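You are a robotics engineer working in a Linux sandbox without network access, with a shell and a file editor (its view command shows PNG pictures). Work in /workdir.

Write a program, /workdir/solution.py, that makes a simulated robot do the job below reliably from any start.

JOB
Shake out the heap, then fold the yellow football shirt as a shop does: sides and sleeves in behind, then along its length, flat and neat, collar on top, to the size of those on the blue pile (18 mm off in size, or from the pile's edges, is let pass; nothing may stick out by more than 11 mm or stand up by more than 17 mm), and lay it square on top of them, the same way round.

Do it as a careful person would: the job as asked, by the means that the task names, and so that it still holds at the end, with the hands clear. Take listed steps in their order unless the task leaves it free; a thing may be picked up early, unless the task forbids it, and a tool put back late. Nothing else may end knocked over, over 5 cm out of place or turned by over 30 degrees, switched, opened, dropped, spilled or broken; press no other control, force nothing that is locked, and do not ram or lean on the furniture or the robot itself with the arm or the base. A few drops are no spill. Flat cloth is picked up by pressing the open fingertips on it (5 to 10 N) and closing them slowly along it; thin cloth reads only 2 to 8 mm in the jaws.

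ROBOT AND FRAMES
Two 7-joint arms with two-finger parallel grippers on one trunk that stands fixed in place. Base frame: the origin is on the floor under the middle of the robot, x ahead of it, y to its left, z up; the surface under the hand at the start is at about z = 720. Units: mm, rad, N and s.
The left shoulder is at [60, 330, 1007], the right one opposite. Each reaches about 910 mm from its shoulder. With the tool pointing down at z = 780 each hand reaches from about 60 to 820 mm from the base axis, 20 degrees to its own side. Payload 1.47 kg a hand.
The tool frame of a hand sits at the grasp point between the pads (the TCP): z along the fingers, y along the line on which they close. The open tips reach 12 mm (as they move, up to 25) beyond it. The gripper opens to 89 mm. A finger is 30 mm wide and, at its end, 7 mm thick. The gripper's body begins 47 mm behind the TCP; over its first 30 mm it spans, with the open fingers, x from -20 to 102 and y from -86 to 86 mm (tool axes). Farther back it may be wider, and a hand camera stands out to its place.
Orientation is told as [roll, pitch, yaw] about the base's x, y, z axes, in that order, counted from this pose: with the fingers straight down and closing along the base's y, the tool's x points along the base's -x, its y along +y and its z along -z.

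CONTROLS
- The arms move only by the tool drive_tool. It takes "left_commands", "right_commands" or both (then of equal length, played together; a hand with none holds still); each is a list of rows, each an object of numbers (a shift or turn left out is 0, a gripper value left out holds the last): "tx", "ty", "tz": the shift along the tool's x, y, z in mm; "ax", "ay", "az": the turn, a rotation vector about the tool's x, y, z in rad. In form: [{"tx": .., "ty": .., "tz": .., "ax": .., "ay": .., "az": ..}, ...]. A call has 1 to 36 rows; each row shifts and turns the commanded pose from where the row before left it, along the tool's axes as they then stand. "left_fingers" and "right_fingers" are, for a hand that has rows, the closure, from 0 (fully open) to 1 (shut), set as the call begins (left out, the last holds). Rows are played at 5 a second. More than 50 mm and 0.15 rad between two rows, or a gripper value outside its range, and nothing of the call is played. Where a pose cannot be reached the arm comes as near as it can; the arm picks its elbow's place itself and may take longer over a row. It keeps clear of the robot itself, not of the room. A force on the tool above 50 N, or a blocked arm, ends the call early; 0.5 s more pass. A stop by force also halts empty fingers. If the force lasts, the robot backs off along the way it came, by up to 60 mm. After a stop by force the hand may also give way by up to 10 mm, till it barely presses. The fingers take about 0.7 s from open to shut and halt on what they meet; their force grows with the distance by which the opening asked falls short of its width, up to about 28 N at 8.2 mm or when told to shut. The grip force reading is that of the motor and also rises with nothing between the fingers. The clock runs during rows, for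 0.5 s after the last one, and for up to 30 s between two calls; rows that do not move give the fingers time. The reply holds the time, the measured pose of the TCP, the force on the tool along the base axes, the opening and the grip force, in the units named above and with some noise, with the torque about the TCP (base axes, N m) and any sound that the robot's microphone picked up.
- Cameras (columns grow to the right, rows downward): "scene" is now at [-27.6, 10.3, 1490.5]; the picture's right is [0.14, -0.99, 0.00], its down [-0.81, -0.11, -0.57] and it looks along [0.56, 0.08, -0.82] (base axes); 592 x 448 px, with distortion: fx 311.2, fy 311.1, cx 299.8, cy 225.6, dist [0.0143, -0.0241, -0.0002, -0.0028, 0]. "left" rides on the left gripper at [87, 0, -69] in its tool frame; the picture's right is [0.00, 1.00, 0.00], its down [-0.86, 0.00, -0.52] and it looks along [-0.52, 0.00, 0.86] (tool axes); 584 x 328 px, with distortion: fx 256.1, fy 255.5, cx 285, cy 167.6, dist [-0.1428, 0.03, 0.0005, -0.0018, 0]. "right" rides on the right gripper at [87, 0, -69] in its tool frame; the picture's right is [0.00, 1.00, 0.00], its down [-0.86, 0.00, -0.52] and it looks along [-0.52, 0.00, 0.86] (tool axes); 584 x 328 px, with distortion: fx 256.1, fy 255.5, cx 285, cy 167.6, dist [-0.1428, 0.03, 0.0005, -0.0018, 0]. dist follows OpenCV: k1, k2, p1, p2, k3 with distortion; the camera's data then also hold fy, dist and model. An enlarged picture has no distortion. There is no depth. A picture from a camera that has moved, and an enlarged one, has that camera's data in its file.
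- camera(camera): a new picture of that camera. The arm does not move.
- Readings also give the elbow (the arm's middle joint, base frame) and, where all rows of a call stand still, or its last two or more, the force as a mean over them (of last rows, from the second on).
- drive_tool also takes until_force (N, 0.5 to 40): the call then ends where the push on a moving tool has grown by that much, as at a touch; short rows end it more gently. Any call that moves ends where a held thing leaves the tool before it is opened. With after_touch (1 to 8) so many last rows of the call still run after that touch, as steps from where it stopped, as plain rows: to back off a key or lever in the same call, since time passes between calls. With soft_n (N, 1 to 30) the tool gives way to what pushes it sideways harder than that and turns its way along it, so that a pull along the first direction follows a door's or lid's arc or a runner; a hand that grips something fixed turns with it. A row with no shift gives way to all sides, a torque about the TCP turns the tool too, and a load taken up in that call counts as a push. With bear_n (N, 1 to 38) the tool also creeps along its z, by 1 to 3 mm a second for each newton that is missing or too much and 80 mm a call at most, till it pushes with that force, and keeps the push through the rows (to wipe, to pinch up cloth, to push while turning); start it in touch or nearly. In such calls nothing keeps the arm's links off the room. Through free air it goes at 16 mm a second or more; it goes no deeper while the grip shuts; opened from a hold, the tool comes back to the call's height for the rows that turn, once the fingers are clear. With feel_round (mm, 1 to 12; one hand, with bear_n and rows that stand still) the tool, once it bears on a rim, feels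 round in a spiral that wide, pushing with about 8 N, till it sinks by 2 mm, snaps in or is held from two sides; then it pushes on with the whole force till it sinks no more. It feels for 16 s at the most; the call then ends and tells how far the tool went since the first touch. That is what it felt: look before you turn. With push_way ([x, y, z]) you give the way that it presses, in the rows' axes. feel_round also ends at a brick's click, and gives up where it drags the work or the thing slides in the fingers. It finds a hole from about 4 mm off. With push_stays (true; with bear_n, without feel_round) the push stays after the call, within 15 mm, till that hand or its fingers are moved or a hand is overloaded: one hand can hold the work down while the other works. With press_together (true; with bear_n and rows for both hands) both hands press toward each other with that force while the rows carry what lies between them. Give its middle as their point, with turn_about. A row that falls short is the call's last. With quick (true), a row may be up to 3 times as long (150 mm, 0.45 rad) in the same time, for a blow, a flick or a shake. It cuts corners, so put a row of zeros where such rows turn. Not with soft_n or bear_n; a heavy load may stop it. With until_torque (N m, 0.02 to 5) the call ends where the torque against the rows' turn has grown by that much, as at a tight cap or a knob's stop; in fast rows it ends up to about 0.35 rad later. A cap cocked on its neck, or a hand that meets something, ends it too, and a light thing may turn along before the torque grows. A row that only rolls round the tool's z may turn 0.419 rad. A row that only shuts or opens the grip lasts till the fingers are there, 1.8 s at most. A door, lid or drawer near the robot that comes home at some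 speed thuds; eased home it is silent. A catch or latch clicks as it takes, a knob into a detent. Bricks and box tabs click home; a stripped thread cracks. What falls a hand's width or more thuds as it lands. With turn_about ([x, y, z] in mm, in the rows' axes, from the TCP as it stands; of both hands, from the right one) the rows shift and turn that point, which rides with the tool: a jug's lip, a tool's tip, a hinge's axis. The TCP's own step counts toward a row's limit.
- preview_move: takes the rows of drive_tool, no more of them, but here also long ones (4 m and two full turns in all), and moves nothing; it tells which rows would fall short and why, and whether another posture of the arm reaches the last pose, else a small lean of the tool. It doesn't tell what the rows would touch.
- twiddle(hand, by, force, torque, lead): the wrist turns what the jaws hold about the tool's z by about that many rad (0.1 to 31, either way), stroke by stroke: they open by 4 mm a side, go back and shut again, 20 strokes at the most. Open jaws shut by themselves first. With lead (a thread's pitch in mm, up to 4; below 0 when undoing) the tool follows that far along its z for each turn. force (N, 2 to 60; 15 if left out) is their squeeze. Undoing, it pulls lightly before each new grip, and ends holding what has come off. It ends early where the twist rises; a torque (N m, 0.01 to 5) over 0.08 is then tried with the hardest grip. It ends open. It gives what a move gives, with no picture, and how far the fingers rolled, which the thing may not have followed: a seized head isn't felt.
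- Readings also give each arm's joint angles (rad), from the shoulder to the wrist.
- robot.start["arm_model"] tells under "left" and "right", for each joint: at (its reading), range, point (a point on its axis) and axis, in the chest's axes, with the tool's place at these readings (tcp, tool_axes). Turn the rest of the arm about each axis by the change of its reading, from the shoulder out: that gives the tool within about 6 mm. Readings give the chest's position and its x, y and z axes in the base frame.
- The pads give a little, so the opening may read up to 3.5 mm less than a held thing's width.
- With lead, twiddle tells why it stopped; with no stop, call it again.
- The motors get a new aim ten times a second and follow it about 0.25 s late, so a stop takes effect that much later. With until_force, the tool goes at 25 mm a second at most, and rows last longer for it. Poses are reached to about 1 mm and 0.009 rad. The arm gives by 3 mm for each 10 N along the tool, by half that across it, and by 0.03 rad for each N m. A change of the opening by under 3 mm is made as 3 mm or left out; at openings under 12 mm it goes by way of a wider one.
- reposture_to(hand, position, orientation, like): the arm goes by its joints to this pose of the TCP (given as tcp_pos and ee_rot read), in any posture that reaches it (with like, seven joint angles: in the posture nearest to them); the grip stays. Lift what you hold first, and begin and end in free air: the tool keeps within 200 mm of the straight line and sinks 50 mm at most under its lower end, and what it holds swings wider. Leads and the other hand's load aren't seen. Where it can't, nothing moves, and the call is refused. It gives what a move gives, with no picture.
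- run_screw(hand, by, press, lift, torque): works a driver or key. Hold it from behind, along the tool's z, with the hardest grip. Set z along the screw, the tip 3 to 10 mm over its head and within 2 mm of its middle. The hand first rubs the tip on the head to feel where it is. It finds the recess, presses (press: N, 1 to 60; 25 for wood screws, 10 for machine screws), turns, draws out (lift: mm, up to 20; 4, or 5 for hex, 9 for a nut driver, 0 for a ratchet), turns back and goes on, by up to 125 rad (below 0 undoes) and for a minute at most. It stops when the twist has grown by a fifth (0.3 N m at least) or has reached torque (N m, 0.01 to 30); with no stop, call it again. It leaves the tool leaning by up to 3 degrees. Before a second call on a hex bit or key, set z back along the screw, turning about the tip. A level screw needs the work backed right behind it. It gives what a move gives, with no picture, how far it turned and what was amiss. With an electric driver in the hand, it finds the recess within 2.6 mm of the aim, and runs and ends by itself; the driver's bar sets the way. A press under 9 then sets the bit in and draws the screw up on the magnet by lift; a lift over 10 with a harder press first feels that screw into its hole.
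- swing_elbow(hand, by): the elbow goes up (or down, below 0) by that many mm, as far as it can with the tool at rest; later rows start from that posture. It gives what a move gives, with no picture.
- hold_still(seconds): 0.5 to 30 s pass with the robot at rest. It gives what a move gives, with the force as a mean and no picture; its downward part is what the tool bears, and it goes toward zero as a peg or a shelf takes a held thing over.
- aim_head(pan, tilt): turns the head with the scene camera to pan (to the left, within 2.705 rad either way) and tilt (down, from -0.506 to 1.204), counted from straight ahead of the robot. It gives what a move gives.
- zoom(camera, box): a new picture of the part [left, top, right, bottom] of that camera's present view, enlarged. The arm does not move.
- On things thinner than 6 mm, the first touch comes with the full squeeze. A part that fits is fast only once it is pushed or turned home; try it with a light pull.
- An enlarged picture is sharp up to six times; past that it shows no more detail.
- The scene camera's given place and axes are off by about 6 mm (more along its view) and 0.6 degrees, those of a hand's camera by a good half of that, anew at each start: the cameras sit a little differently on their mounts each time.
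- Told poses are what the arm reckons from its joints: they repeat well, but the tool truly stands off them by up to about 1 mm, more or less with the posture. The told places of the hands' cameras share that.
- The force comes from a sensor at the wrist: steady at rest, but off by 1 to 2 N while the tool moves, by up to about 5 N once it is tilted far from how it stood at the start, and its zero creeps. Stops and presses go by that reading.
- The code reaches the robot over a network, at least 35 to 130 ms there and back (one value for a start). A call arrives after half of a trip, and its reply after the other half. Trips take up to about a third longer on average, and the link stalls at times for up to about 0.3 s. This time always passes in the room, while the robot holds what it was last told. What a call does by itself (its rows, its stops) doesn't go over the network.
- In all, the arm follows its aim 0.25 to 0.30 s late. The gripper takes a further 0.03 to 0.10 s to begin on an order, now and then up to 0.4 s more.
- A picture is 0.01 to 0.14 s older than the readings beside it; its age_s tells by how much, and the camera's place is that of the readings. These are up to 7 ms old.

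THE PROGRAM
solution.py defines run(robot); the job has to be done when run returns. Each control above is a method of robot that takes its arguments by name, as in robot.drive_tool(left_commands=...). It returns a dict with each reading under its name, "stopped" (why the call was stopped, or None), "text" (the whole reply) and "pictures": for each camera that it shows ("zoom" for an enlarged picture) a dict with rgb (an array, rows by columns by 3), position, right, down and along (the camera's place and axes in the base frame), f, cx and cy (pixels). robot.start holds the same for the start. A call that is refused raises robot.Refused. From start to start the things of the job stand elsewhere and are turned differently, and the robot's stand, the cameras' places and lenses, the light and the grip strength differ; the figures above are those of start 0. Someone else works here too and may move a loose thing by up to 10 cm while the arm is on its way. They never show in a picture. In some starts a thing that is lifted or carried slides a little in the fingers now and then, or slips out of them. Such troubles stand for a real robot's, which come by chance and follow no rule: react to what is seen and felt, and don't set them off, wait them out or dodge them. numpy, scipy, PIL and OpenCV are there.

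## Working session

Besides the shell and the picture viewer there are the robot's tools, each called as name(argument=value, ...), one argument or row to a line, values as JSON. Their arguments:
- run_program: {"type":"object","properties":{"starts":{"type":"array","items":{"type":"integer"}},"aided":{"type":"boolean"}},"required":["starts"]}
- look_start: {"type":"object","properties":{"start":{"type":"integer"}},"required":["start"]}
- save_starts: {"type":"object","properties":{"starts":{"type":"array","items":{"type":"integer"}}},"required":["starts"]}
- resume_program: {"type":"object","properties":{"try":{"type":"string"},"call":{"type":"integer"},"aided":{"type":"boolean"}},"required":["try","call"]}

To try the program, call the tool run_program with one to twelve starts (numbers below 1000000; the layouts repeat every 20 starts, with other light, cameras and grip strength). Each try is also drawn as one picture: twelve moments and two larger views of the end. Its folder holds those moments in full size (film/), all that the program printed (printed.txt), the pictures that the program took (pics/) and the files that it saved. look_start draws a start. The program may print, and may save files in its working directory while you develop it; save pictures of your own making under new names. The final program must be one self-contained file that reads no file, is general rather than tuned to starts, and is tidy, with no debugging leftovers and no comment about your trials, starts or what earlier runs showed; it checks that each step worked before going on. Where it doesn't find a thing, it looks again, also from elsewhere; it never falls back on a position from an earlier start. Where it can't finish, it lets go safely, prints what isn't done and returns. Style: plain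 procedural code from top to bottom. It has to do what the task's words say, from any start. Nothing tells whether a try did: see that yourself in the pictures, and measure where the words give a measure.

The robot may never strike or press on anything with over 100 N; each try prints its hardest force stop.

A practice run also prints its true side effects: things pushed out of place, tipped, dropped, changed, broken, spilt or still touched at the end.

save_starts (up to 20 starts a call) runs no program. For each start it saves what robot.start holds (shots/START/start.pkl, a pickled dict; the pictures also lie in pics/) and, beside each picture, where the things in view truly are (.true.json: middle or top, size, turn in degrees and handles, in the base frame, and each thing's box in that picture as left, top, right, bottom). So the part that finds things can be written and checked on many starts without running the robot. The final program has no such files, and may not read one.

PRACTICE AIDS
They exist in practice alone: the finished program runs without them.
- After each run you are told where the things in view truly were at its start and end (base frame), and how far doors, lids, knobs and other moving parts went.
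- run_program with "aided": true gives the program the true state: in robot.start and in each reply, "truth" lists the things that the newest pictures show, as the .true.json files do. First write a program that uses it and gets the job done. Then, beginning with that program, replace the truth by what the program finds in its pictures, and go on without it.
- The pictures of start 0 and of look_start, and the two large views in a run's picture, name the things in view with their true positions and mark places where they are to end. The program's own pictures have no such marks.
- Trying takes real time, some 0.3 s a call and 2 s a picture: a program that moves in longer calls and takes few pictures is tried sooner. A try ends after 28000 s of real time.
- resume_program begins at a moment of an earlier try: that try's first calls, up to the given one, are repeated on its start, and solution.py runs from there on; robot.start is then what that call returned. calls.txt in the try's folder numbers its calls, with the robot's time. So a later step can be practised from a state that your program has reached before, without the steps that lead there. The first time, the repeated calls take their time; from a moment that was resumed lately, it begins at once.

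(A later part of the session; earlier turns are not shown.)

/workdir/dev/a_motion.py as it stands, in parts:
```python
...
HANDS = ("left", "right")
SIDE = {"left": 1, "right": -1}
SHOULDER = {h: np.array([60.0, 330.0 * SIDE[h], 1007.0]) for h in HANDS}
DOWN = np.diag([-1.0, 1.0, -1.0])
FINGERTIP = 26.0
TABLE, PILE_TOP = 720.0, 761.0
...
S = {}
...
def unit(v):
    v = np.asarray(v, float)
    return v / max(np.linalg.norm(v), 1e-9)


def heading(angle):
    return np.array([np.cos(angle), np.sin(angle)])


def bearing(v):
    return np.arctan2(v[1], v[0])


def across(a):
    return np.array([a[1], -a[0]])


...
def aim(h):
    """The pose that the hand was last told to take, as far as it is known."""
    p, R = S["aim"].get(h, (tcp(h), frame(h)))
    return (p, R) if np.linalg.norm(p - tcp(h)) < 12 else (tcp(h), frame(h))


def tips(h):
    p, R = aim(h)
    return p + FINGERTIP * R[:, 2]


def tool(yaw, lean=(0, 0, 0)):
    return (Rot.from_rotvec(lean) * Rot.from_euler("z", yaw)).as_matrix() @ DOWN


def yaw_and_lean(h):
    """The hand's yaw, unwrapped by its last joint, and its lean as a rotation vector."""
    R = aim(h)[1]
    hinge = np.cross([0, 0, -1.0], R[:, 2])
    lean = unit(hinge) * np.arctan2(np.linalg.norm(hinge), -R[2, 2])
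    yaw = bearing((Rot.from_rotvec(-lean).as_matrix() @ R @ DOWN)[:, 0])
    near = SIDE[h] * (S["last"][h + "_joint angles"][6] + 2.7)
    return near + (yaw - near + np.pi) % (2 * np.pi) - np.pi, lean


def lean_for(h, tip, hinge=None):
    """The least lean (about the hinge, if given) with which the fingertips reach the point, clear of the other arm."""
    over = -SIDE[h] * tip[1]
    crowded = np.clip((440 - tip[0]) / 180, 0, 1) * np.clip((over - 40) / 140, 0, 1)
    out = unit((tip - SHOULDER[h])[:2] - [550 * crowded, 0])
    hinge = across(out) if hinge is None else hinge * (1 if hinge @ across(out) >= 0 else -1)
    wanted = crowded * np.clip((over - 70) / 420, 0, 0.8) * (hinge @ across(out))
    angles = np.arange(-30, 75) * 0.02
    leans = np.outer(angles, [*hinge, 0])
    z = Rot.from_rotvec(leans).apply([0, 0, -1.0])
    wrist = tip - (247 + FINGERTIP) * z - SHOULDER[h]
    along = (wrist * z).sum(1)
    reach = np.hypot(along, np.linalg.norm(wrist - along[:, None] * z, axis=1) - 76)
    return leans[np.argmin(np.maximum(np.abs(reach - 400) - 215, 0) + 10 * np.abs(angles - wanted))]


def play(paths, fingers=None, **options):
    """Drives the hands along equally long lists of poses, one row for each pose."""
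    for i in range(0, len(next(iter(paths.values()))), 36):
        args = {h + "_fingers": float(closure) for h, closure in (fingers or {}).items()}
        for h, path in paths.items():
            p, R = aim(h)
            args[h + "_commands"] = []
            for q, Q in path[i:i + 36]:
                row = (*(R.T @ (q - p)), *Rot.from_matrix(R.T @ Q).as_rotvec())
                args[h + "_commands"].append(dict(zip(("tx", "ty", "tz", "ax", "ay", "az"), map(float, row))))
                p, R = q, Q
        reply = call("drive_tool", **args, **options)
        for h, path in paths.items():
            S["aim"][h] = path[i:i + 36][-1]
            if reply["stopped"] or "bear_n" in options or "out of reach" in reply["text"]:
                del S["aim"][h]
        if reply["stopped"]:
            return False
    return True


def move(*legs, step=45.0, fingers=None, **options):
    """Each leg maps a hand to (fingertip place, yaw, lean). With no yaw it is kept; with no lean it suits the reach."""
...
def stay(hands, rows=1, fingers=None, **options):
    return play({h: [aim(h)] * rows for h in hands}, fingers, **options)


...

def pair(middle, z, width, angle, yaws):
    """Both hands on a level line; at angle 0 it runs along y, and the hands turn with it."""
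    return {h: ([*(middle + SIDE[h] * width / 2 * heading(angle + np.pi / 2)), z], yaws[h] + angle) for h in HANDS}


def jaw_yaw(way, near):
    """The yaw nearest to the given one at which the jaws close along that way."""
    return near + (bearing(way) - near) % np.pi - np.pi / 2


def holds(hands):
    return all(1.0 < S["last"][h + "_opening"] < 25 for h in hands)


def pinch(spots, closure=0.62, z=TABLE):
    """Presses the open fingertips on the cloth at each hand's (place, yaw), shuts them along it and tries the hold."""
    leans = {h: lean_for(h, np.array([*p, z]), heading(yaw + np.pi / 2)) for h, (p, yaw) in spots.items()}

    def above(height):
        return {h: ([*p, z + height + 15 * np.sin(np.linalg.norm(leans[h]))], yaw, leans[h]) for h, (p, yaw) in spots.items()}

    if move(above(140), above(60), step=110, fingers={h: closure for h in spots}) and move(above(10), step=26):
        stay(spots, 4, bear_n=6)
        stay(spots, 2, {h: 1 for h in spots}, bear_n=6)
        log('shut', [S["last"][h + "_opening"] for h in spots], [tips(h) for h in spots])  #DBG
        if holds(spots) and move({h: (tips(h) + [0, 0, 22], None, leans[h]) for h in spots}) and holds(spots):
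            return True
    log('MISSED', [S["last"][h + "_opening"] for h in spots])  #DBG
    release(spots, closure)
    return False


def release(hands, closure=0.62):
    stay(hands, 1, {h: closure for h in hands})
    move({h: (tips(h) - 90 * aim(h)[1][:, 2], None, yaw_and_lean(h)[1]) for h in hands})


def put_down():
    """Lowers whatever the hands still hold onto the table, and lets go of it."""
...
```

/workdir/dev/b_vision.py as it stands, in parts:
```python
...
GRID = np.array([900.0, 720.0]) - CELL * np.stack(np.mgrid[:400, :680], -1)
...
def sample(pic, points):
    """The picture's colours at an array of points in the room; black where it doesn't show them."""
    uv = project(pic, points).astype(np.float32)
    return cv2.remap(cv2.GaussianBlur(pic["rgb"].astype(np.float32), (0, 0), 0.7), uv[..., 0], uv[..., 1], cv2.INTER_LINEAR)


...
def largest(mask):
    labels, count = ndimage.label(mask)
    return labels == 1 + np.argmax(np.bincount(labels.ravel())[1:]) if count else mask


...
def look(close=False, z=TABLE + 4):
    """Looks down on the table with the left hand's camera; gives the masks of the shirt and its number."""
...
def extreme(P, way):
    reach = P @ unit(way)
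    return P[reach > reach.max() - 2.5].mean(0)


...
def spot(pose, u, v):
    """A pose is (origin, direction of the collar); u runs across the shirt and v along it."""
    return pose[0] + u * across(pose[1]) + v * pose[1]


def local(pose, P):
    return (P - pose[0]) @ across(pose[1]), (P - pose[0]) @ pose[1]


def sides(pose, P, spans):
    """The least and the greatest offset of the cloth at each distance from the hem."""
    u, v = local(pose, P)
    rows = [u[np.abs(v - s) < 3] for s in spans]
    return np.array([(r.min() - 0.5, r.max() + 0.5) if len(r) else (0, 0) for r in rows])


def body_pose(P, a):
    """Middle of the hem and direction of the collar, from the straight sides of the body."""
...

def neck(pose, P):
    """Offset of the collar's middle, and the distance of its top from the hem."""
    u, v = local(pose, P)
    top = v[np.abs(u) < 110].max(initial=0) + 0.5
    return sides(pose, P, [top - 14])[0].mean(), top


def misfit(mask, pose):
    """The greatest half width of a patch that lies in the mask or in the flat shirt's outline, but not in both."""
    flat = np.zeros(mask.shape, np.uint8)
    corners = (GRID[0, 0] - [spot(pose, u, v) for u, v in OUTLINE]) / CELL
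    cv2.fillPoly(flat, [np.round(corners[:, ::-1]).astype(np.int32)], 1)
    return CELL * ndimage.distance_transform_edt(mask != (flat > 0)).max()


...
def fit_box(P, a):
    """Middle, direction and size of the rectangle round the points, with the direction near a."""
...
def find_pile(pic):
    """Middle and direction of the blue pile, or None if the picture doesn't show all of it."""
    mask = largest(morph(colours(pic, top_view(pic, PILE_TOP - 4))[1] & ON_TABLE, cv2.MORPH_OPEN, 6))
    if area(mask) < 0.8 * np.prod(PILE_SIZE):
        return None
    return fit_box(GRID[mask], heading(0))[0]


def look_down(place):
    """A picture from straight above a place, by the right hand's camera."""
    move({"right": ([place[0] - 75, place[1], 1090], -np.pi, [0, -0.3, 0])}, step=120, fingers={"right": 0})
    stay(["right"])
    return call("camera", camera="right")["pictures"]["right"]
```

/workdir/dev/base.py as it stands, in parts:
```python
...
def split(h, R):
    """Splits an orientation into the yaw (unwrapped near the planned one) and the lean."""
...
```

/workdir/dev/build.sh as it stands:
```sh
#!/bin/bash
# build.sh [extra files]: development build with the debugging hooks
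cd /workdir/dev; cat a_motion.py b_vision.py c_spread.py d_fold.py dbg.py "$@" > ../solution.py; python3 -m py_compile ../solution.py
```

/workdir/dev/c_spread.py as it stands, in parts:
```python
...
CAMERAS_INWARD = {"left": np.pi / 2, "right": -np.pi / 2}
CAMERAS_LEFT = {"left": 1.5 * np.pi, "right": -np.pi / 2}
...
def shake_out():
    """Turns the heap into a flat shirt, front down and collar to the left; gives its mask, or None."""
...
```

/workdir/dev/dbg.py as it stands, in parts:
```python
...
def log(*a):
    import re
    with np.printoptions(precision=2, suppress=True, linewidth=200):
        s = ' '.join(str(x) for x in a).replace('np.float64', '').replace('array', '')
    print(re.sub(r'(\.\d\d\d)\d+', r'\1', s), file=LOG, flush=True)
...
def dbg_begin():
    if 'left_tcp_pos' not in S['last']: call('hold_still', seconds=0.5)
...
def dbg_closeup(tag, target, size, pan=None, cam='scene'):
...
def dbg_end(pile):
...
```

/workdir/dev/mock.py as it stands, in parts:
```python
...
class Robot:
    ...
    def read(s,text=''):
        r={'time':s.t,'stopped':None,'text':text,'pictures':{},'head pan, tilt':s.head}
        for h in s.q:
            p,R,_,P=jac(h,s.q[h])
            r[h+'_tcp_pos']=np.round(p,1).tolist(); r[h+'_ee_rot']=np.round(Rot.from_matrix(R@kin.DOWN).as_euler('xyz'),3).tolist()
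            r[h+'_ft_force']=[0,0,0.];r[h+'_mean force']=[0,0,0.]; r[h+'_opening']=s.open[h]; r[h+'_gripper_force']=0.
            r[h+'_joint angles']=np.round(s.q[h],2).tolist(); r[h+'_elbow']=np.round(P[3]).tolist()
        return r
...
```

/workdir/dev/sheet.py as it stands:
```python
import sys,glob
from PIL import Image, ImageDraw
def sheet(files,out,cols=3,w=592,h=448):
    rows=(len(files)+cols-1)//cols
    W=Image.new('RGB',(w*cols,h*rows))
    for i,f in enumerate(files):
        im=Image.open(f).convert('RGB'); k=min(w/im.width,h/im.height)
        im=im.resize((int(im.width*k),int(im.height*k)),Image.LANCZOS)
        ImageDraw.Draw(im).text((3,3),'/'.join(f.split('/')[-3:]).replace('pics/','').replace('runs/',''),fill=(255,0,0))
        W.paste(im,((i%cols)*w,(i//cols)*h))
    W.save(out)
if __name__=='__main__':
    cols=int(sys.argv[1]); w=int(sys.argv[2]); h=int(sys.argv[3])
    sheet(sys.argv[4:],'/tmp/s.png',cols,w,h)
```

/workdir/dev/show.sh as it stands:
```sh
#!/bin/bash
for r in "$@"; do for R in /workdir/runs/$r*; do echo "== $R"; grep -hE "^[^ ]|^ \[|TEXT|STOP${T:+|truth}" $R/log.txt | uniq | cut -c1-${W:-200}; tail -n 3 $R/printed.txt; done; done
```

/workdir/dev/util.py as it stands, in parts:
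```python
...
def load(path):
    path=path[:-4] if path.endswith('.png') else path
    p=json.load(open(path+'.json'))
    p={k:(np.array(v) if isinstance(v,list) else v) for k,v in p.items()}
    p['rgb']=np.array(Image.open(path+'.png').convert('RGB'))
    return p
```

View /tmp/s.png

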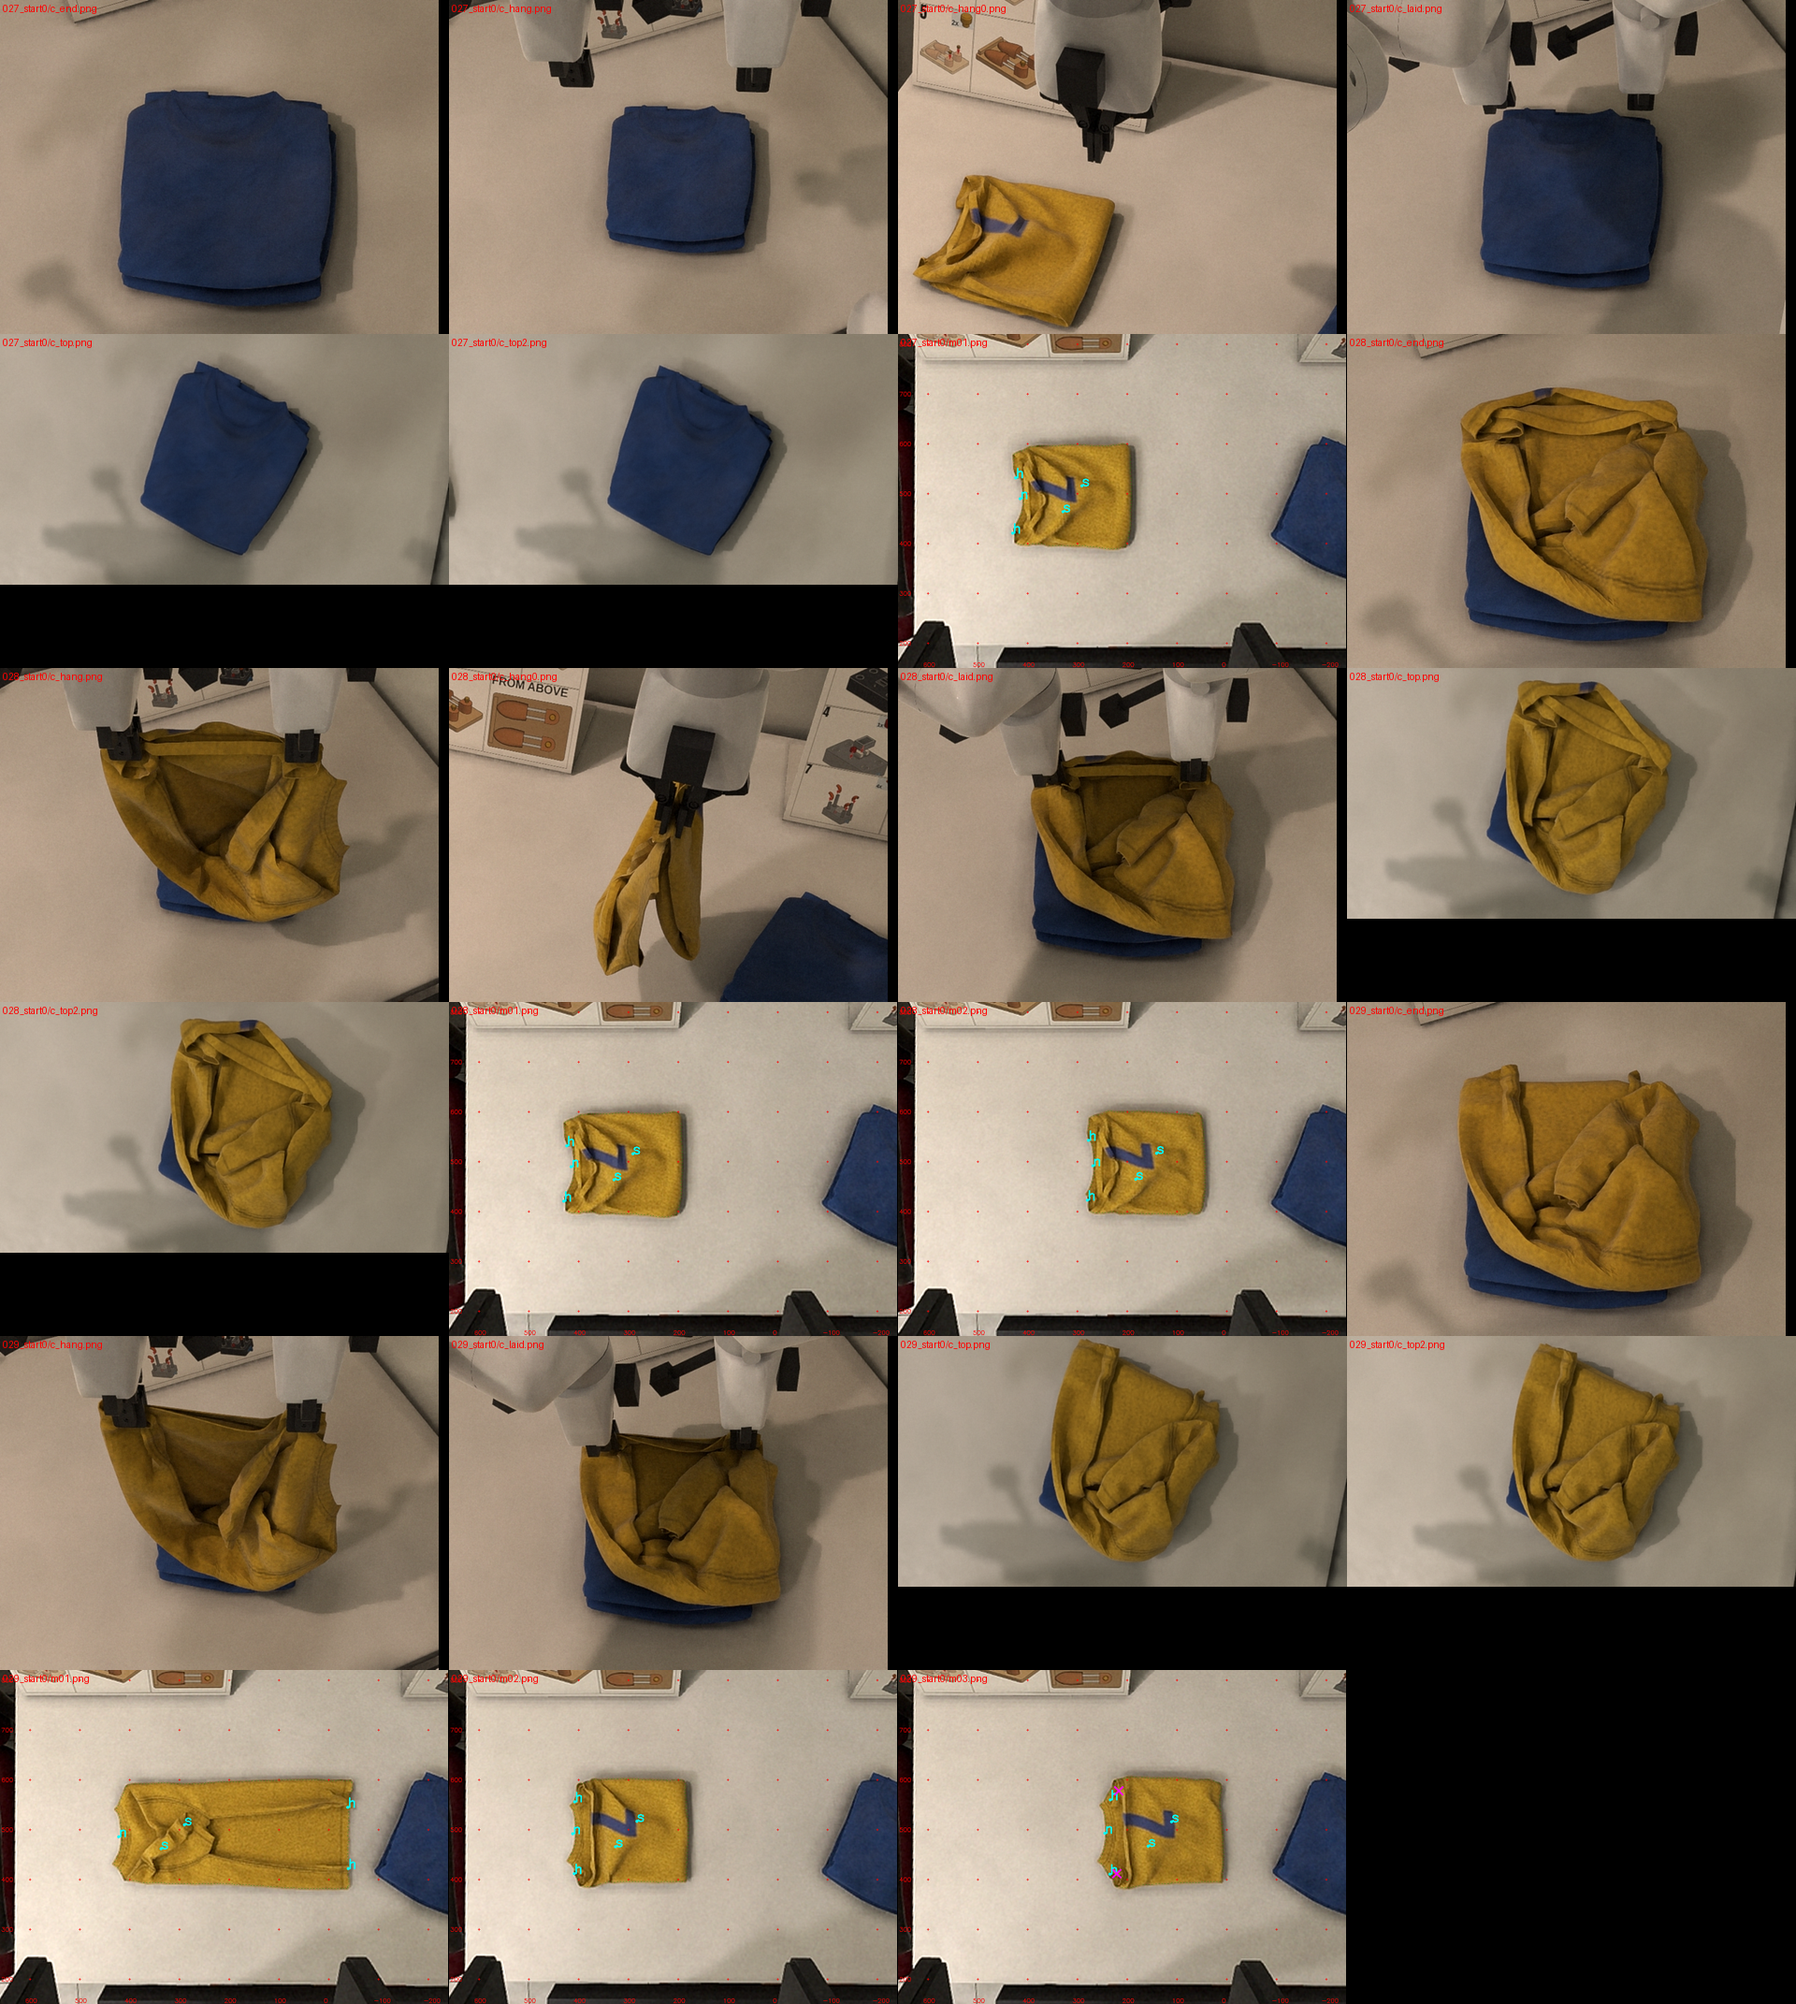

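```bash
cd /workdir/dev; python3 - <<'EOF'
s=open('a_motion.py').read()
a=s.index('def yaw_and_lean('); b=s.index('def lean_for(')
s=s[:a]+'''def split(R, near):
    """An orientation as a yaw, near the given one, and a lean, which is a rotation vector."""
    hinge = np.cross([0, 0, -1.0], R[:, 2])
    lean = unit(hinge) * np.arctan2(np.linalg.norm(hinge), -R[2, 2])
    yaw = bearing((Rot.from_rotvec(-lean).as_matrix() @ R @ DOWN)[:, 0])
    return near + (yaw - near + np.pi) % (2 * np.pi) - np.pi, lean


def yaw_and_lean(h):
    return split(aim(h)[1], SIDE[h] * (S["last"][h + "_joint angles"][6] + 2.7))


def wrist_toward(way):
    """The lean that moves the wrist that way, by an angle equal to the vector's length."""
    return np.array([-way[1], way[0], 0.0])


'''+s[b:]
a=s.index('def lean_for('); b=s.index('def play(')
s=s[:a]+'''def lean_for(h, tip, hinge=None, base=(0, 0, 0)):
    """The least lean (about the hinge, if given) beyond the base with which the fingertips reach the point."""
    over = -SIDE[h] * tip[1]
    crowded = np.clip((440 - tip[0]) / 180, 0, 1) * np.clip((over - 40) / 140, 0, 1)
    out = unit((tip - SHOULDER[h])[:2] - [550 * crowded, 0])
    hinge = across(out) if hinge is None else hinge * (1 if hinge @ across(out) >= 0 else -1)
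    wanted = crowded * np.clip((over - 70) / 420, 0, 0.8) * (hinge @ across(out))
    angles = np.arange(-30, 75) * 0.02
    leans = np.outer(angles, [*hinge, 0]) + base
    z = Rot.from_rotvec(leans).apply([0, 0, -1.0])
    wrist = tip - (247 + FINGERTIP) * z - SHOULDER[h]
    along = (wrist * z).sum(1)
    reach = np.hypot(along, np.linalg.norm(wrist - along[:, None] * z, axis=1) - 76)
    return leans[np.argmin(np.maximum(np.abs(reach - 400) - 215, 0) + 10 * np.abs(angles - wanted))]


'''+s[b:]
a=s.index('def pair('); b=s.index('def jaw_yaw(')
s=s[:a]+'''def pair(middle, z, width, angle, yaws, tilt=0.0):
    """Both hands on a level line; at angle 0 it runs along y, and the hands turn with it.

    Hands that are close together lean apart; a tilt leans both wrists back, square to the line."""
    goals = {}
    for h in HANDS:
        outward = SIDE[h] * heading(angle + np.pi / 2)
        tip = np.array([*(middle + width / 2 * outward), z])
        base = wrist_toward(max(190 - width, 0) / 400 * outward - tilt * heading(angle))
        goals[h] = (tip, yaws[h] + angle, lean_for(h, tip, base=base))
    return goals


'''+s[b:]
a=s.index('def pinch('); b=s.index('def release(')
s=s[:a]+'''def pinch(spots, closure=0.62, z=TABLE, tilt=(0, 0)):
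    """Presses the open fingertips on the cloth at each hand's (place, yaw), shuts them along it and tries the hold.

    A tilt moves the wrists that way, so that the finger on that side stands lower."""
    middle, poses = np.mean([p for p, _ in spots.values()], 0), {}
    for h, (p, yaw) in spots.items():
        apart = wrist_toward(max(95 - np.linalg.norm(p - middle), 0) / 200 * unit(p - middle))
        lean = lean_for(h, np.array([*p, z]), heading(yaw + np.pi / 2), apart)
        poses[h] = split(Rot.from_rotvec(wrist_toward(tilt)).as_matrix() @ tool(yaw, lean), yaw)

    def above(height):
        return {h: ([*spots[h][0], z + height + 20 * np.sin(np.linalg.norm(lean))], yaw, lean) for h, (yaw, lean) in poses.items()}

    if move(above(140), above(60), step=110, fingers={h: closure for h in spots}) and move(above(9), step=26):
        stay(spots, 4, bear_n=6)
        stay(spots, 2, {h: 1 for h in spots}, bear_n=6)
        log('shut', [S["last"][h + "_opening"] for h in spots], [tips(h) for h in spots], [poses[h][1] for h in spots])  #DBG
        if holds(spots) and move({h: (tips(h) + [0, 0, 22], *poses[h]) for h in spots}) and holds(spots):
            return True
    log('MISSED', [S["last"][h + "_opening"] for h in spots])  #DBG
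    release(spots, closure)
    return False


'''+s[b:]
open('a_motion.py','w').write(s)

s=open('b_vision.py').read()
a=s.index('def neck('); b=s.index('def misfit(')
s=s[:a]+'''def neck(pose, P):
    """Offset of the collar's middle, and the distance of its top from the hem."""
    Q = np.column_stack(local(pose, P))
    halves = [Q[np.abs(Q[:, 0] - side * 60) < 45] for side in (1, -1)]
    return np.mean([extreme(half, [0, 1]) if len(half) else (0, 0) for half in halves], 0) + [0, 1.5]


'''+s[b:]
open('b_vision.py','w').write(s)
EOF
cat > d_fold.py <<'EOF'
# ---------------------------------------------------------------- folding

def arc(start, end, height, lift):
    """Points on the way of a corner that is folded over, ending at that height above the table."""
    for angle in np.linspace(0, np.pi, 9)[1:]:
        rise = max(lift * np.linalg.norm(end - start) / 2, 30) * np.sin(angle) + height * angle / np.pi
        yield start + (end - start) * (1 - np.cos(angle)) / 2, TABLE + max(rise, 14)


def fold_side(side):
    """Folds the far (1) or the near (-1) side in, with its sleeve."""
    for extra in (0, 6, -3):
        P = GRID[look(True, TABLE + 5)[0]]
        pose = body_pose(P, heading(np.pi / 2))
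        if side > 0:
            at_hem, at_sleeve = 94, 0.6 * neck(pose, P)[0] + 106
        else:
            far = sides(pose, P, [30, 60, 340, 380])[:, 1]
            at_hem, at_sleeve = far[:2].mean() - 185, far[2:].mean() - 207
        tip = local(pose, extreme(P, side * across(pose[1]) + 0.2 * pose[1]))
        edge = sides(pose, P, [15, 20, 25])[:, (side + 1) // 2].mean()
        log('fold', side, 'tip', tip, 'edge', edge, 'line', at_hem, at_sleeve, 'neck', neck(pose, P))  #DBG
        angle = bearing(pose[1]) - np.pi / 2
        if pinch({"left": (spot(pose, tip[0] - side * (10 + extra), tip[1]), CAMERAS_INWARD["left"] + angle),
                  "right": (spot(pose, edge - side * (9 + extra), 18), CAMERAS_INWARD["right"] + angle)}, 0.7):
            sleeve = arc(tips("left")[:2], spot(pose, 2 * at_sleeve - tip[0] + side * (20 + extra), tip[1] + 2), 20 - 4 * side, 0.8)
            hem = arc(tips("right")[:2], spot(pose, 2 * at_hem - edge + side * (26 + extra), 21), 14, 0.8)
            done = move(*({"left": ([*p, y],), "right": ([*q, z],)} for (p, y), (q, z) in zip(sleeve, hem)), step=25) and holds(HANDS)
            release(HANDS, 0.7)
            return done
    return False


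def fold_half():
    """Folds the hem up to the shoulders."""
    for extra in (0, 6, -3):
        P = GRID[look(True, TABLE + 8)[0]]
        pose = body_pose(P, heading(np.pi / 2))
        log('strip', sides(pose, P, np.arange(20, 460, 40)).T, neck(pose, P))  #DBG
        hem = sides(pose, P, [15, 20, 25]).mean(0)
        width, angle = np.ptp(hem) - 44, bearing(pose[1]) - np.pi
        start = spot(pose, hem.mean(), 13 + extra)
        if pinch(on_table(pair(start, TABLE, width, angle, CAMERAS_LEFT)), 0.6, tilt=-0.1 * pose[1]):
            end = spot(pose, sides(pose, P, [380, 400]).mean(), neck(pose, P)[1] - 62 - extra)
            done = move(*(pair(p, z, width + 6, angle, CAMERAS_LEFT) for p, z in arc(start, end, 26, 0.85)), step=30) and holds(HANDS)
            release(HANDS, 0.6)
            return done
    return False


def on_table(goals):
    return {h: (goal[0][:2], goal[1]) for h, goal in goals.items()}


def lay_on_pile(pile, width=140, bite=22, closure=0.42):
    """Lifts the packet by its fold and lays it on the pile, drawing it toward the robot so that the collar comes up."""
    for extra in (0, 6, -3):
        pose, size, length = fit_box(GRID[look(True, TABLE + 14)[0]], heading(np.pi / 2))
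        log('packet', pose, size, length)  #DBG
        start, end = bearing(pose[1]) - np.pi, bearing(pile[1])
        fold = spot(pose, 0, bite + extra - length / 2)
        if pinch(on_table(pair(fold, TABLE, width, start, CAMERAS_LEFT)), closure, tilt=-0.1 * pose[1]):
            break
    else:
        return False
    rise = [pair(fold + v * pose[1], z, width, start, CAMERAS_LEFT) for v, z in ((10, 780), (40, 860), (90, 940), (120, 1030))]
    here, there = fold + 120 * pose[1], spot(pile, 0, 105)
    carry = [pair(here + (there - here) * k, 1030, width, start + (end - start) * k, CAMERAS_LEFT) for k in np.linspace(0, 1, 7)[1:]]
    lower = [pair(spot(pile, 0, v), z, width, end, CAMERAS_LEFT, tilt)
             for v, z, tilt in ((105, 978, 0), (60, 961, 0), (10, 933, 0.1), (-33, 895, 0.2), (-68, 848, 0.35), (-91, 805, 0.5), (-100, 778, 0.5))]
    for legs in (rise, carry, lower):
        if not (move(*legs, step=28) and holds(HANDS)):
            put_down()
            return False
        if legs is rise: dbg_closeup('hang0', [*here, 900], 450, 0.5)  #DBG
        if legs is carry: dbg_closeup('hang', [*there, 900], 450, -0.3)  #DBG
    release(HANDS, 0.6)
    return True


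def run(robot):
    S.update(robot=robot, last=robot.start, aim={})
    dbg_begin()  #DBG
    for _ in range(2):
        if shake_out() is None:
            print("not flat")
            return
        if fold_side(1) and fold_side(-1) and fold_half():
            break
    else:
        return
    finish()


def finish():
    look()
    pile = find_pile(look_down([520, -290]))
    log('pile', pile)  #DBG
    pile = find_pile(look_down(pile[0]))
    log('pile', pile)  #DBG
    lay_on_pile(pile)
    move({"left": ([400, 250, 1000], np.pi)}, step=100)
    dbg_end(pile)  #DBG


EOF
cat > e38.py <<'EOF'

def run(robot):
    S.update(robot=robot, last=robot.start, aim={}, limit=250)
    dbg_begin()
    if fold_side(1) and fold_side(-1) and fold_half():
        pile = (np.array([477., -218]), heading(np.radians(-25)))
        lay_on_pile(pile)
        move({"left": ([400, 250, 1000], np.pi)}, step=100)
        dbg_end(pile)
EOF
./build.sh e38.py; python3 mock.py 0 ../runs/037_start0/v04.png ../runs/037_start0/v05.png ../runs/037_start0/v06.png ../runs/037_start0/v07.png 2>&1 | tail; grep -E "^[^ ]" /tmp/mock/log.txt | cut -c1-220; sed -n '88,96p' ../runs/037_start0/calls.txt; head -3 ../runs/037_start0/calls.txt; wc -l ../runs/037_start0/calls.txt
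```

```text
done 72 calls 90 s
look 1 call 3 t 4.0
fold 1 tip ((256.705), (360.599)) edge 172.464 line 94 102.433 neck [ -5.94 469.53]
shut [4.0, 4.0] [([739.1 , 378.95, 729.  ]), ([658.67,  35.64, 730.32])] [([0., 0., 0.]), ([0.1, 0. , 0. ])]
look 2 call 14 t 19.6
fold -1 tip ((-259.748), (344.796)) edge -173.892 line -12.252 33.197 neck [ -5.94 469.53]
shut [4.0, 4.0] [([242.66, 357.67, 739.74]), ([331.2,  31.8, 729.1])] [([-0.58, -0.01, -0.  ]), ([0., 0., 0.])]
look 3 call 26 t 39.399
strip [[-174.87 -172.56 -170.22 -169.88 -169.54 -171.2  -172.84 -222.48 -262.16 -221.83 -153.5 ]
shut [4.0, 4.0] [([646.58,  31.67, 731.43]), ([344.18,  29.3 , 731.03])] [([0.1, 0. , 0. ]), ([0.1, 0. , 0. ])]
look 4 call 38 t 57.399
packet (([486.7 , 249.83]), ([0.04, 1.  ])) 510.206 465.126
shut [4.0, 4.0] [([548.87,  36.9 , 732.13]), ([409.03,  42.06, 732.13])] [([0.1 , 0.12, 0.  ]), ([ 0.09, -0.13,  0.  ])]
88 175.9 s drive_tool
89 177.6 s drive_tool
90 177.7 s zoom
91 179.7 s drive_tool
92 180.6 s drive_tool
93 180.7 s zoom
94 183.9 s drive_tool
95 184.9 s drive_tool
96 186.4 s drive_tool
1 3.3 s drive_tool
2 4.1 s drive_tool
3 4.2 s camera
167 ../runs/037_start0/calls.txt
```

resume_program(
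  try="037_start0",
  call=92,
  aided=true,
)

```text
start 0: the program ran to its end; ended at 292 s after 71 calls; force stops 0; side effects: none; picture: runs/038_start0/film.png
truly, at the start (base frame, mm): yellow football shirt middle [451.0, 50.0, 755.0], its own corners (two of the hem, then the upper outer ends) [[532.0, 45.0, 722.0], [456.0, 27.0, 721.0], [434.0, 148.0, 721.0], [512.0, -23.0, 723.0]], the middle of its top edge [360.0, 103.0, 721.0], 17% lying open; folded blue shirt middle [477.0, -218.0, 751.0], turned -115.0 degrees; folded blue shirt middle [471.0, -220.0, 730.0], turned -118.0 degrees
truly, at the end (base frame, mm): yellow football shirt middle [451.0, -205.0, 776.0], its own corners (two of the hem, then the upper outer ends) [[556.0, -199.0, 772.0], [499.0, -309.0, 766.0], [478.0, -208.0, 774.0], [460.0, -243.0, 783.0]], the middle of its top edge [579.0, -249.0, 764.0], 29% lying open
```

```bash
cd /workdir/dev; T=1 W=260 ./show.sh 038; python3 sheet.py 4 480 357 ../runs/038_start0/m0[2-9].png ../runs/038_start0/c_*.png
```

```text
== /workdir/runs/038_start0
        truth [[674.0, 21.0, 722.0], [335.0, 28.0, 722.0], [236.0, 361.0, 725.0], [748.0, 383.0, 726.0]] neck [486.0, 479.0, 722.0] open 0.94 top 742.0
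look 1 call 3 t 184.1
fold 1 tip ((256.427), (360.727)) edge 172.350 line 94 102.133 neck [ -6.44 470.55]
shut [2.4, 2.8] [([741.18, 380.65, 721.2 ]), ([657.66,  38.62, 722.63])] [([0., 0., 0.]), ([0.1, 0. , 0. ])]
        truth [[543.0, 19.0, 738.0], [346.0, 26.0, 722.0], [237.0, 360.0, 725.0], [456.0, 379.0, 737.0]] neck [490.0, 479.0, 722.0] open 0.73 top 749.0
look 2 call 14 t 203.9
fold -1 tip ((-226.457), (344.387)) edge -135.963 line -51.809 -79.463 neck [ 31.31 469.94]
shut [1.5, 2.4] [([242.66, 349.28, 729.27]), ([339.  ,  31.33, 721.9 ])] [([-0.6 , -0.01, -0.  ]), ([0., 0., 0.])]
        truth [[536.0, 15.0, 739.0], [463.0, 23.0, 734.0], [497.0, 368.0, 733.0], [453.0, 377.0, 733.0]] neck [485.0, 478.0, 722.0] open 0.54 top 750.0
look 3 call 25 t 225.7
strip [[ -95.68  -98.63 -101.58 -100.53 -103.48 -106.43 -109.38 -112.33 -117.22 -116.23 -113.18]
 [  95.51   98.56  101.61  102.66  103.71  102.76  101.81   98.86   97.91   96.96   93.96]] [  0.91 472.2 ]
shut [5.6, 5.2] [([569.22,  28.77, 723.16]), ([422.01,  26.7 , 723.07])] [([0.1 , 0.11, 0.  ]), ([ 0.1, -0.1,  0. ])]
        truth [[512.0, 471.0, 724.0], [436.0, 462.0, 727.0], [499.0, 357.0, 732.0], [454.0, 365.0, 731.0]] neck [488.0, 468.0, 722.0] open 0.28 top 758.0
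look 4 call 37 t 247.8
packet (([479.4 , 356.33]), ([-0.05,  1.  ])) 217.193 240.714
shut [8.4, 8.0] [([554.17, 262.14, 727.23]), ([415.08, 255.17, 727.91])] [([0.09, 0.13, 0.  ]), ([ 0.11, -0.14,  0.  ])]
        truth [[523.0, 410.0, 826.0], [424.0, 397.0, 834.0], [507.0, 388.0, 915.0], [463.0, 371.0, 917.0]] neck [507.0, 363.0, 808.0] open 0.09 top 1053.0
        truth [[523.0, 410.0, 826.0], [424.0, 396.0, 834.0], [507.0, 387.0, 915.0], [464.0, 371.0, 917.0]] neck [507.0, 362.0, 808.0] open 0.09 top 1053.0
        truth [[564.0, -219.0, 825.0], [527.0, -319.0, 832.0], [570.0, -242.0, 902.0], [572.0, -287.0, 920.0]] neck [583.0, -252.0, 810.0] open 0.09 top 1054.0
        truth [[556.0, -199.0, 772.0], [499.0, -309.0, 766.0], [478.0, -208.0, 774.0], [460.0, -243.0, 783.0]] neck [579.0, -249.0, 764.0] open 0.29 top 805.0
```

View /tmp/s.png

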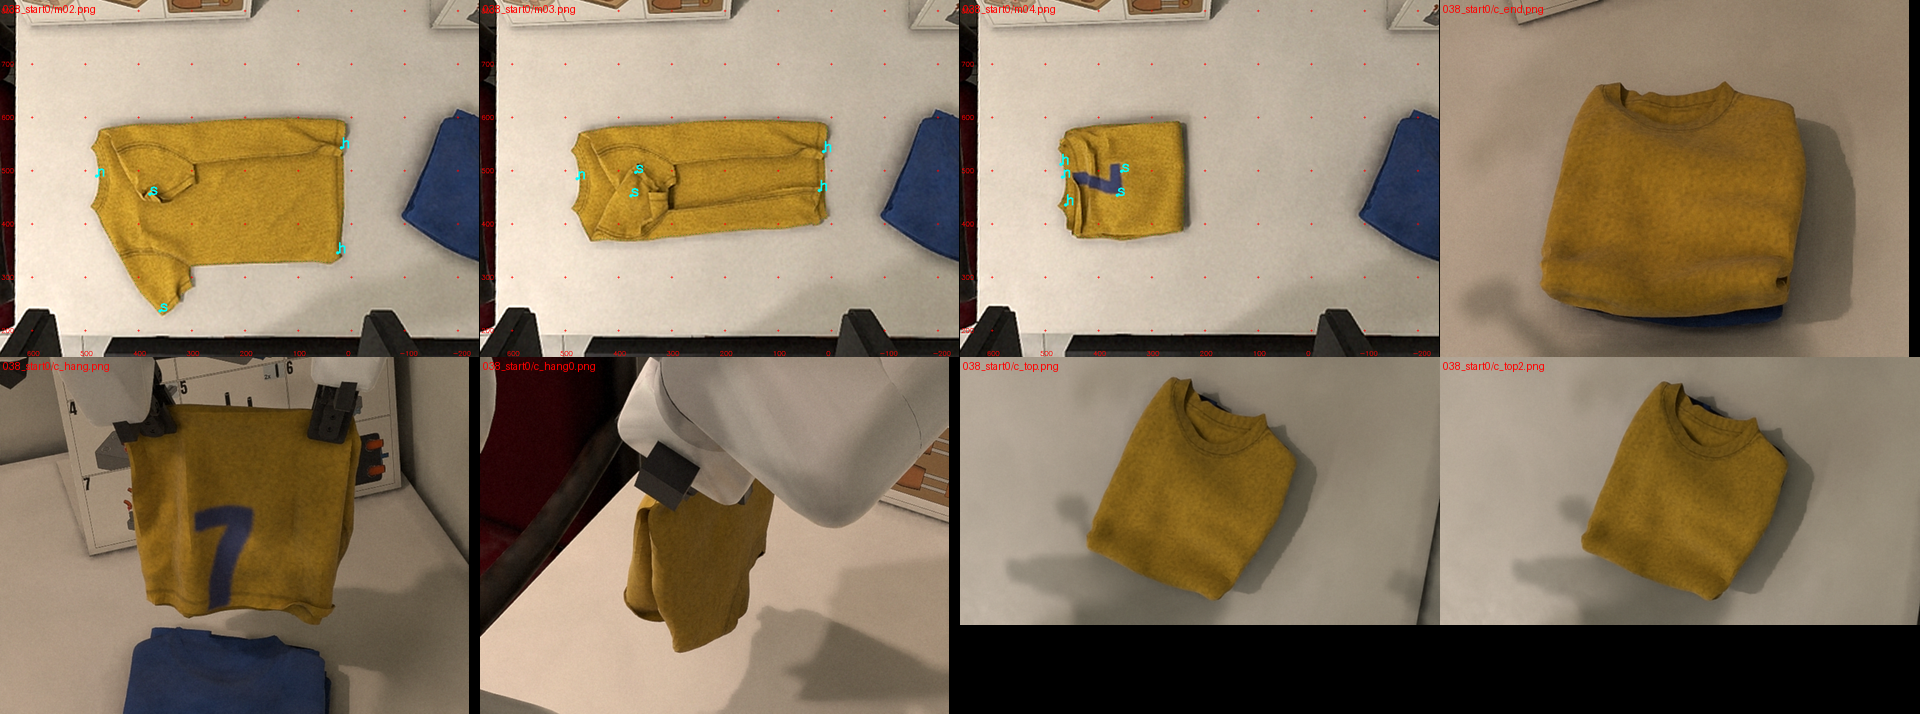

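```bash
cd /workdir/dev; cat > judge.py <<'EOF'
"""Height map and footprint of the packet on the pile, from the pictures in end.pkl."""
import sys, glob, pickle
exec(open('/workdir/dev/a_motion.py').read()); exec(open('/workdir/dev/b_vision.py').read())
from PIL import Image
def judge(d):
    pile, blue, truth, pics = pickle.load(open(d + '/end.pkl', 'rb'))
    if blue is not None:
        yaw = np.radians(blue['yaw']); a = heading((yaw + np.pi / 2 + np.pi / 2) % np.pi - np.pi / 2)
        tp = (np.array(blue['centre'][:2]), a)
    else: tp = pile
    V, U = np.meshgrid(np.arange(170, -170, -1.0), np.arange(-160, 160, 1.0), indexing='ij')
    XY = pile[0] + U[..., None] * across(pile[1]) + V[..., None] * pile[1]
    zs = np.arange(745, 836, 1.5); score = []; views = []
    def yellow(v): return (v[..., 2] < 0.26 * (v[..., 0] + v[..., 1])) & (v[..., 0] > 12)
    for z in zs:
        ims = [sample(p, np.dstack([XY, np.full(U.shape, z)])) for p in pics]
        hp = []
        for im in ims:
            g = np.log(im[..., :2].sum(-1) + 8); g = g - cv2.GaussianBlur(g, (0, 0), 3.0)
            hp.append(g / np.sqrt(cv2.GaussianBlur(g * g, (0, 0), 4) + 1e-6))
        score.append(cv2.GaussianBlur(sum(hp[i] * hp[j] for i in range(len(hp)) for j in range(i)), (0, 0), 5))
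        views.append(ims)
    k = np.argmax(score, 0); H = ndimage.median_filter(zs[k], 7)
    # footprint: what is yellow in every view at some height between the pile's top and the packet's
    foot = np.zeros(U.shape, bool)
    for z, ims in zip(zs, views):
        if 765 <= z <= 782: foot |= np.all([yellow(im) | (im.sum(-1) == 0) for im in ims], 0) & yellow(ims[0])
    foot = largest(ndimage.binary_opening(foot, iterations=2))
    inner = ndimage.binary_erosion(foot, iterations=9)
    u, v = U[foot], V[foot]
    med = np.median(H[inner]); top = np.percentile(H[inner], 99.7)
    L = np.array([(U[i][foot[i]].min(), U[i][foot[i]].max()) for i in range(len(U)) if foot[i].any() and abs(V[i, 0]) < 90])
    E = np.array([(V[:, j][foot[:, j]].min(), V[:, j][foot[:, j]].max()) for j in range(U.shape[1]) if foot[:, j].any() and abs(U[0, j]) < 85])
    (c, a), w, l = fit_box(np.column_stack([v, -u]), heading(0))
    off = local(tp, pile[0]); 
    text = ['%s  %.0f x %.0f  turn %.1f' % (d.split('/')[-1], np.ptp(u) + 1, np.ptp(v) + 1, np.degrees(bearing(a))),
            'L %+.0f R %+.0f near %+.0f far %+.0f' % (-u.min() - 107.5, u.max() - 107.5, -v.min() - 122, v.max() - 122),
            'out L %.0f R %.0f n %.0f  z med %.0f top %.0f%s' % (np.median(L[:, 0]) - u.min(), u.max() - np.median(L[:, 1]), np.median(E[:, 0]) - v.min(), med, top, ' true %.0f' % truth['top_z'] if truth else ''),
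            'pile est off u %.0f v %.0f %.1f' % (*off, np.degrees(bearing(pile[1]) - bearing(tp[1])))]
    print(' | '.join(text))
    im = views[np.argmin(abs(zs - 780))][0]; im = np.clip(im * 200 / np.percentile(im[..., 0], 90), 0, 255).astype(np.uint8).copy()
    hm = cv2.applyColorMap(np.clip((H - 765) * 5, 0, 255).astype(np.uint8), cv2.COLORMAP_JET)[..., ::-1].copy(); hm[~foot] = 0
    for q in (im, hm): cv2.rectangle(q, (160 - 107, 170 - 122), (160 + 107, 170 + 122), (255, 255, 255) if q is hm else (0, 0, 255), 1)
    out = np.hstack([im, hm])
    cv2.putText(out, text[0], (3, 14), 0, 0.5, (255, 0, 0), 1); cv2.putText(out, text[1], (325, 14), 0, 0.5, (255, 255, 255), 1); cv2.putText(out, text[2], (325, 334), 0, 0.42, (255, 255, 255), 1)
    return out
outs = [judge(d) for a in sys.argv[1:] for d in sorted(glob.glob('/workdir/runs/' + a + '*')) if glob.glob(d + '/end.pkl')]
while len(outs) % 3 and len(outs) > 3: outs.append(outs[0] * 0)
Image.fromarray(np.vstack([np.hstack(outs[i:i + 3]) for i in range(0, len(outs), 3)])).save('/tmp/s.png')
EOF
time python3 judge.py 027 037 038
```

```text
numpy/_core/fromnumeric.py:3860: RuntimeWarning: Mean of empty slice.
  return _methods._mean(a, axis=axis, dtype=dtype,
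numpy/_core/_methods.py:144: RuntimeWarning: invalid value encountered in scalar divide
  ret = ret.dtype.type(ret / rcount)
Traceback (most recent call last):
  File "/workdir/dev/judge.py", line 47, in <module>
    outs = [judge(d) for a in sys.argv[1:] for d in sorted(glob.glob('/workdir/runs/' + a + '*')) if glob.glob(d + '/end.pkl')]
            ~~~~~^^^
  File "/workdir/dev/judge.py", line 31, in judge
    med = np.median(H[inner]); top = np.percentile(H[inner], 99.7)
                                     ~~~~~~~~~~~~~^^^^^^^^^^^^^^^^
IndexError: index -1 is out of bounds for axis 0 with size 0

real	0m4.337s
user	0m4.256s
sys	0m0.377s
```

View /tmp/s.png

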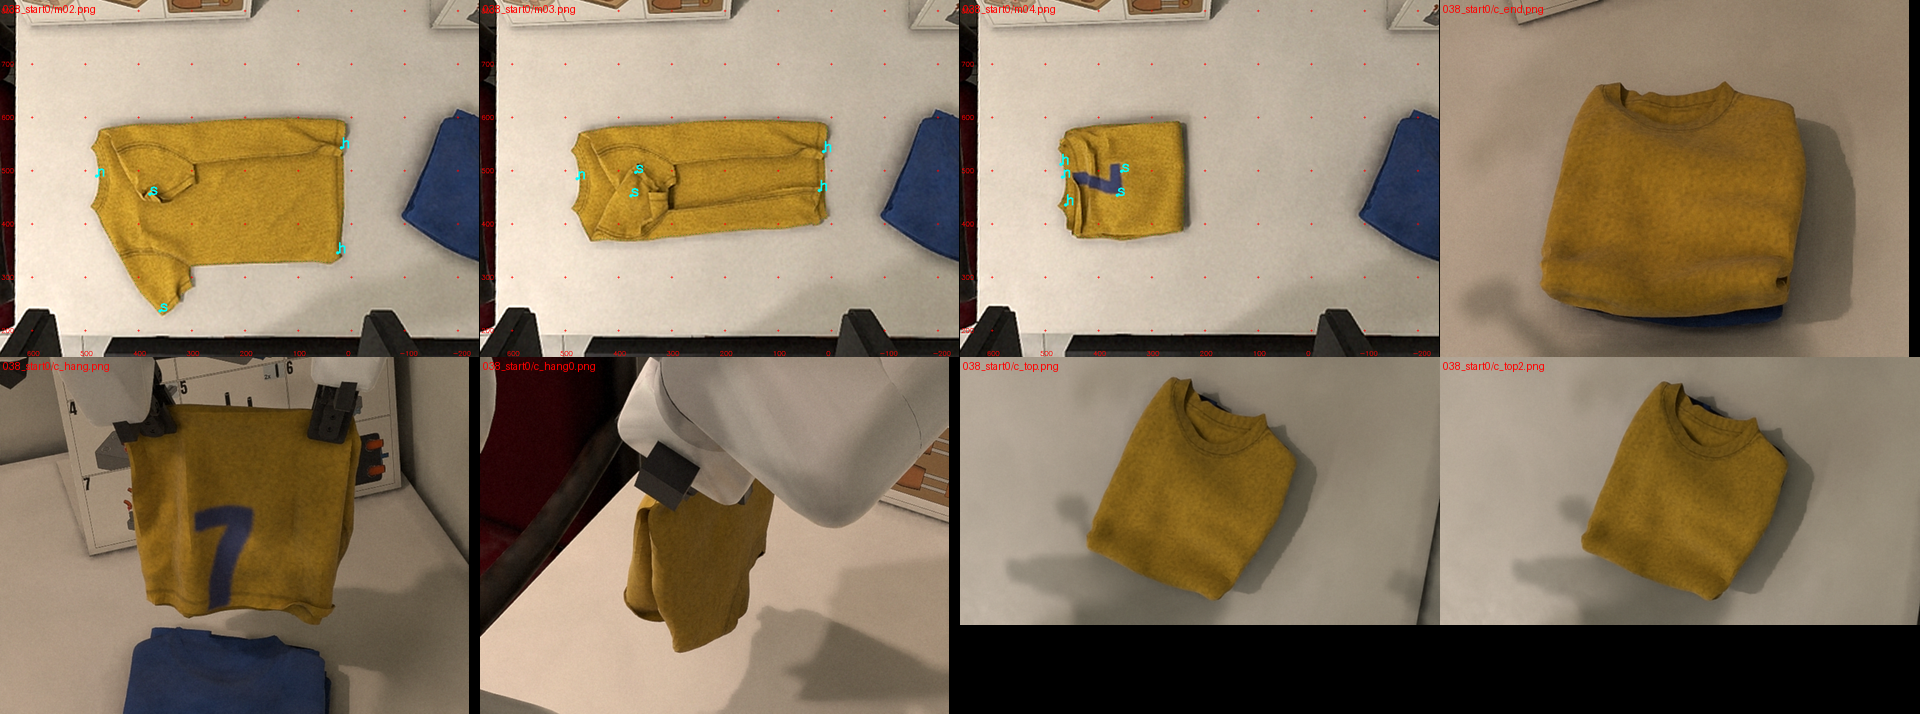

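```bash
cd /workdir/dev; sed -i "s/^    inner = ndimage.binary_erosion(foot, iterations=9)/    inner = ndimage.binary_erosion(foot, iterations=9)\n    if inner.sum() < 5000: print(d, 'no packet'); return np.zeros((340, 640, 3), np.uint8)/" judge.py; time python3 judge.py 037 038
```

```text
037_start0  270 x 266  turn 0.9 | L +36 R +18 near +12 far +9 | out L 2 R 9 n 3  z med 784 top 800 true 798 | pile est off u -4 v -2 -0.9
038_start0  230 x 263  turn -2.5 | L +10 R +4 near +15 far +3 | out L 5 R 6 n 3  z med 793 top 810 true 805 | pile est off u 0 v 0 -0.0
real	0m5.959s
user	0m6.027s
sys	0m0.561s
```

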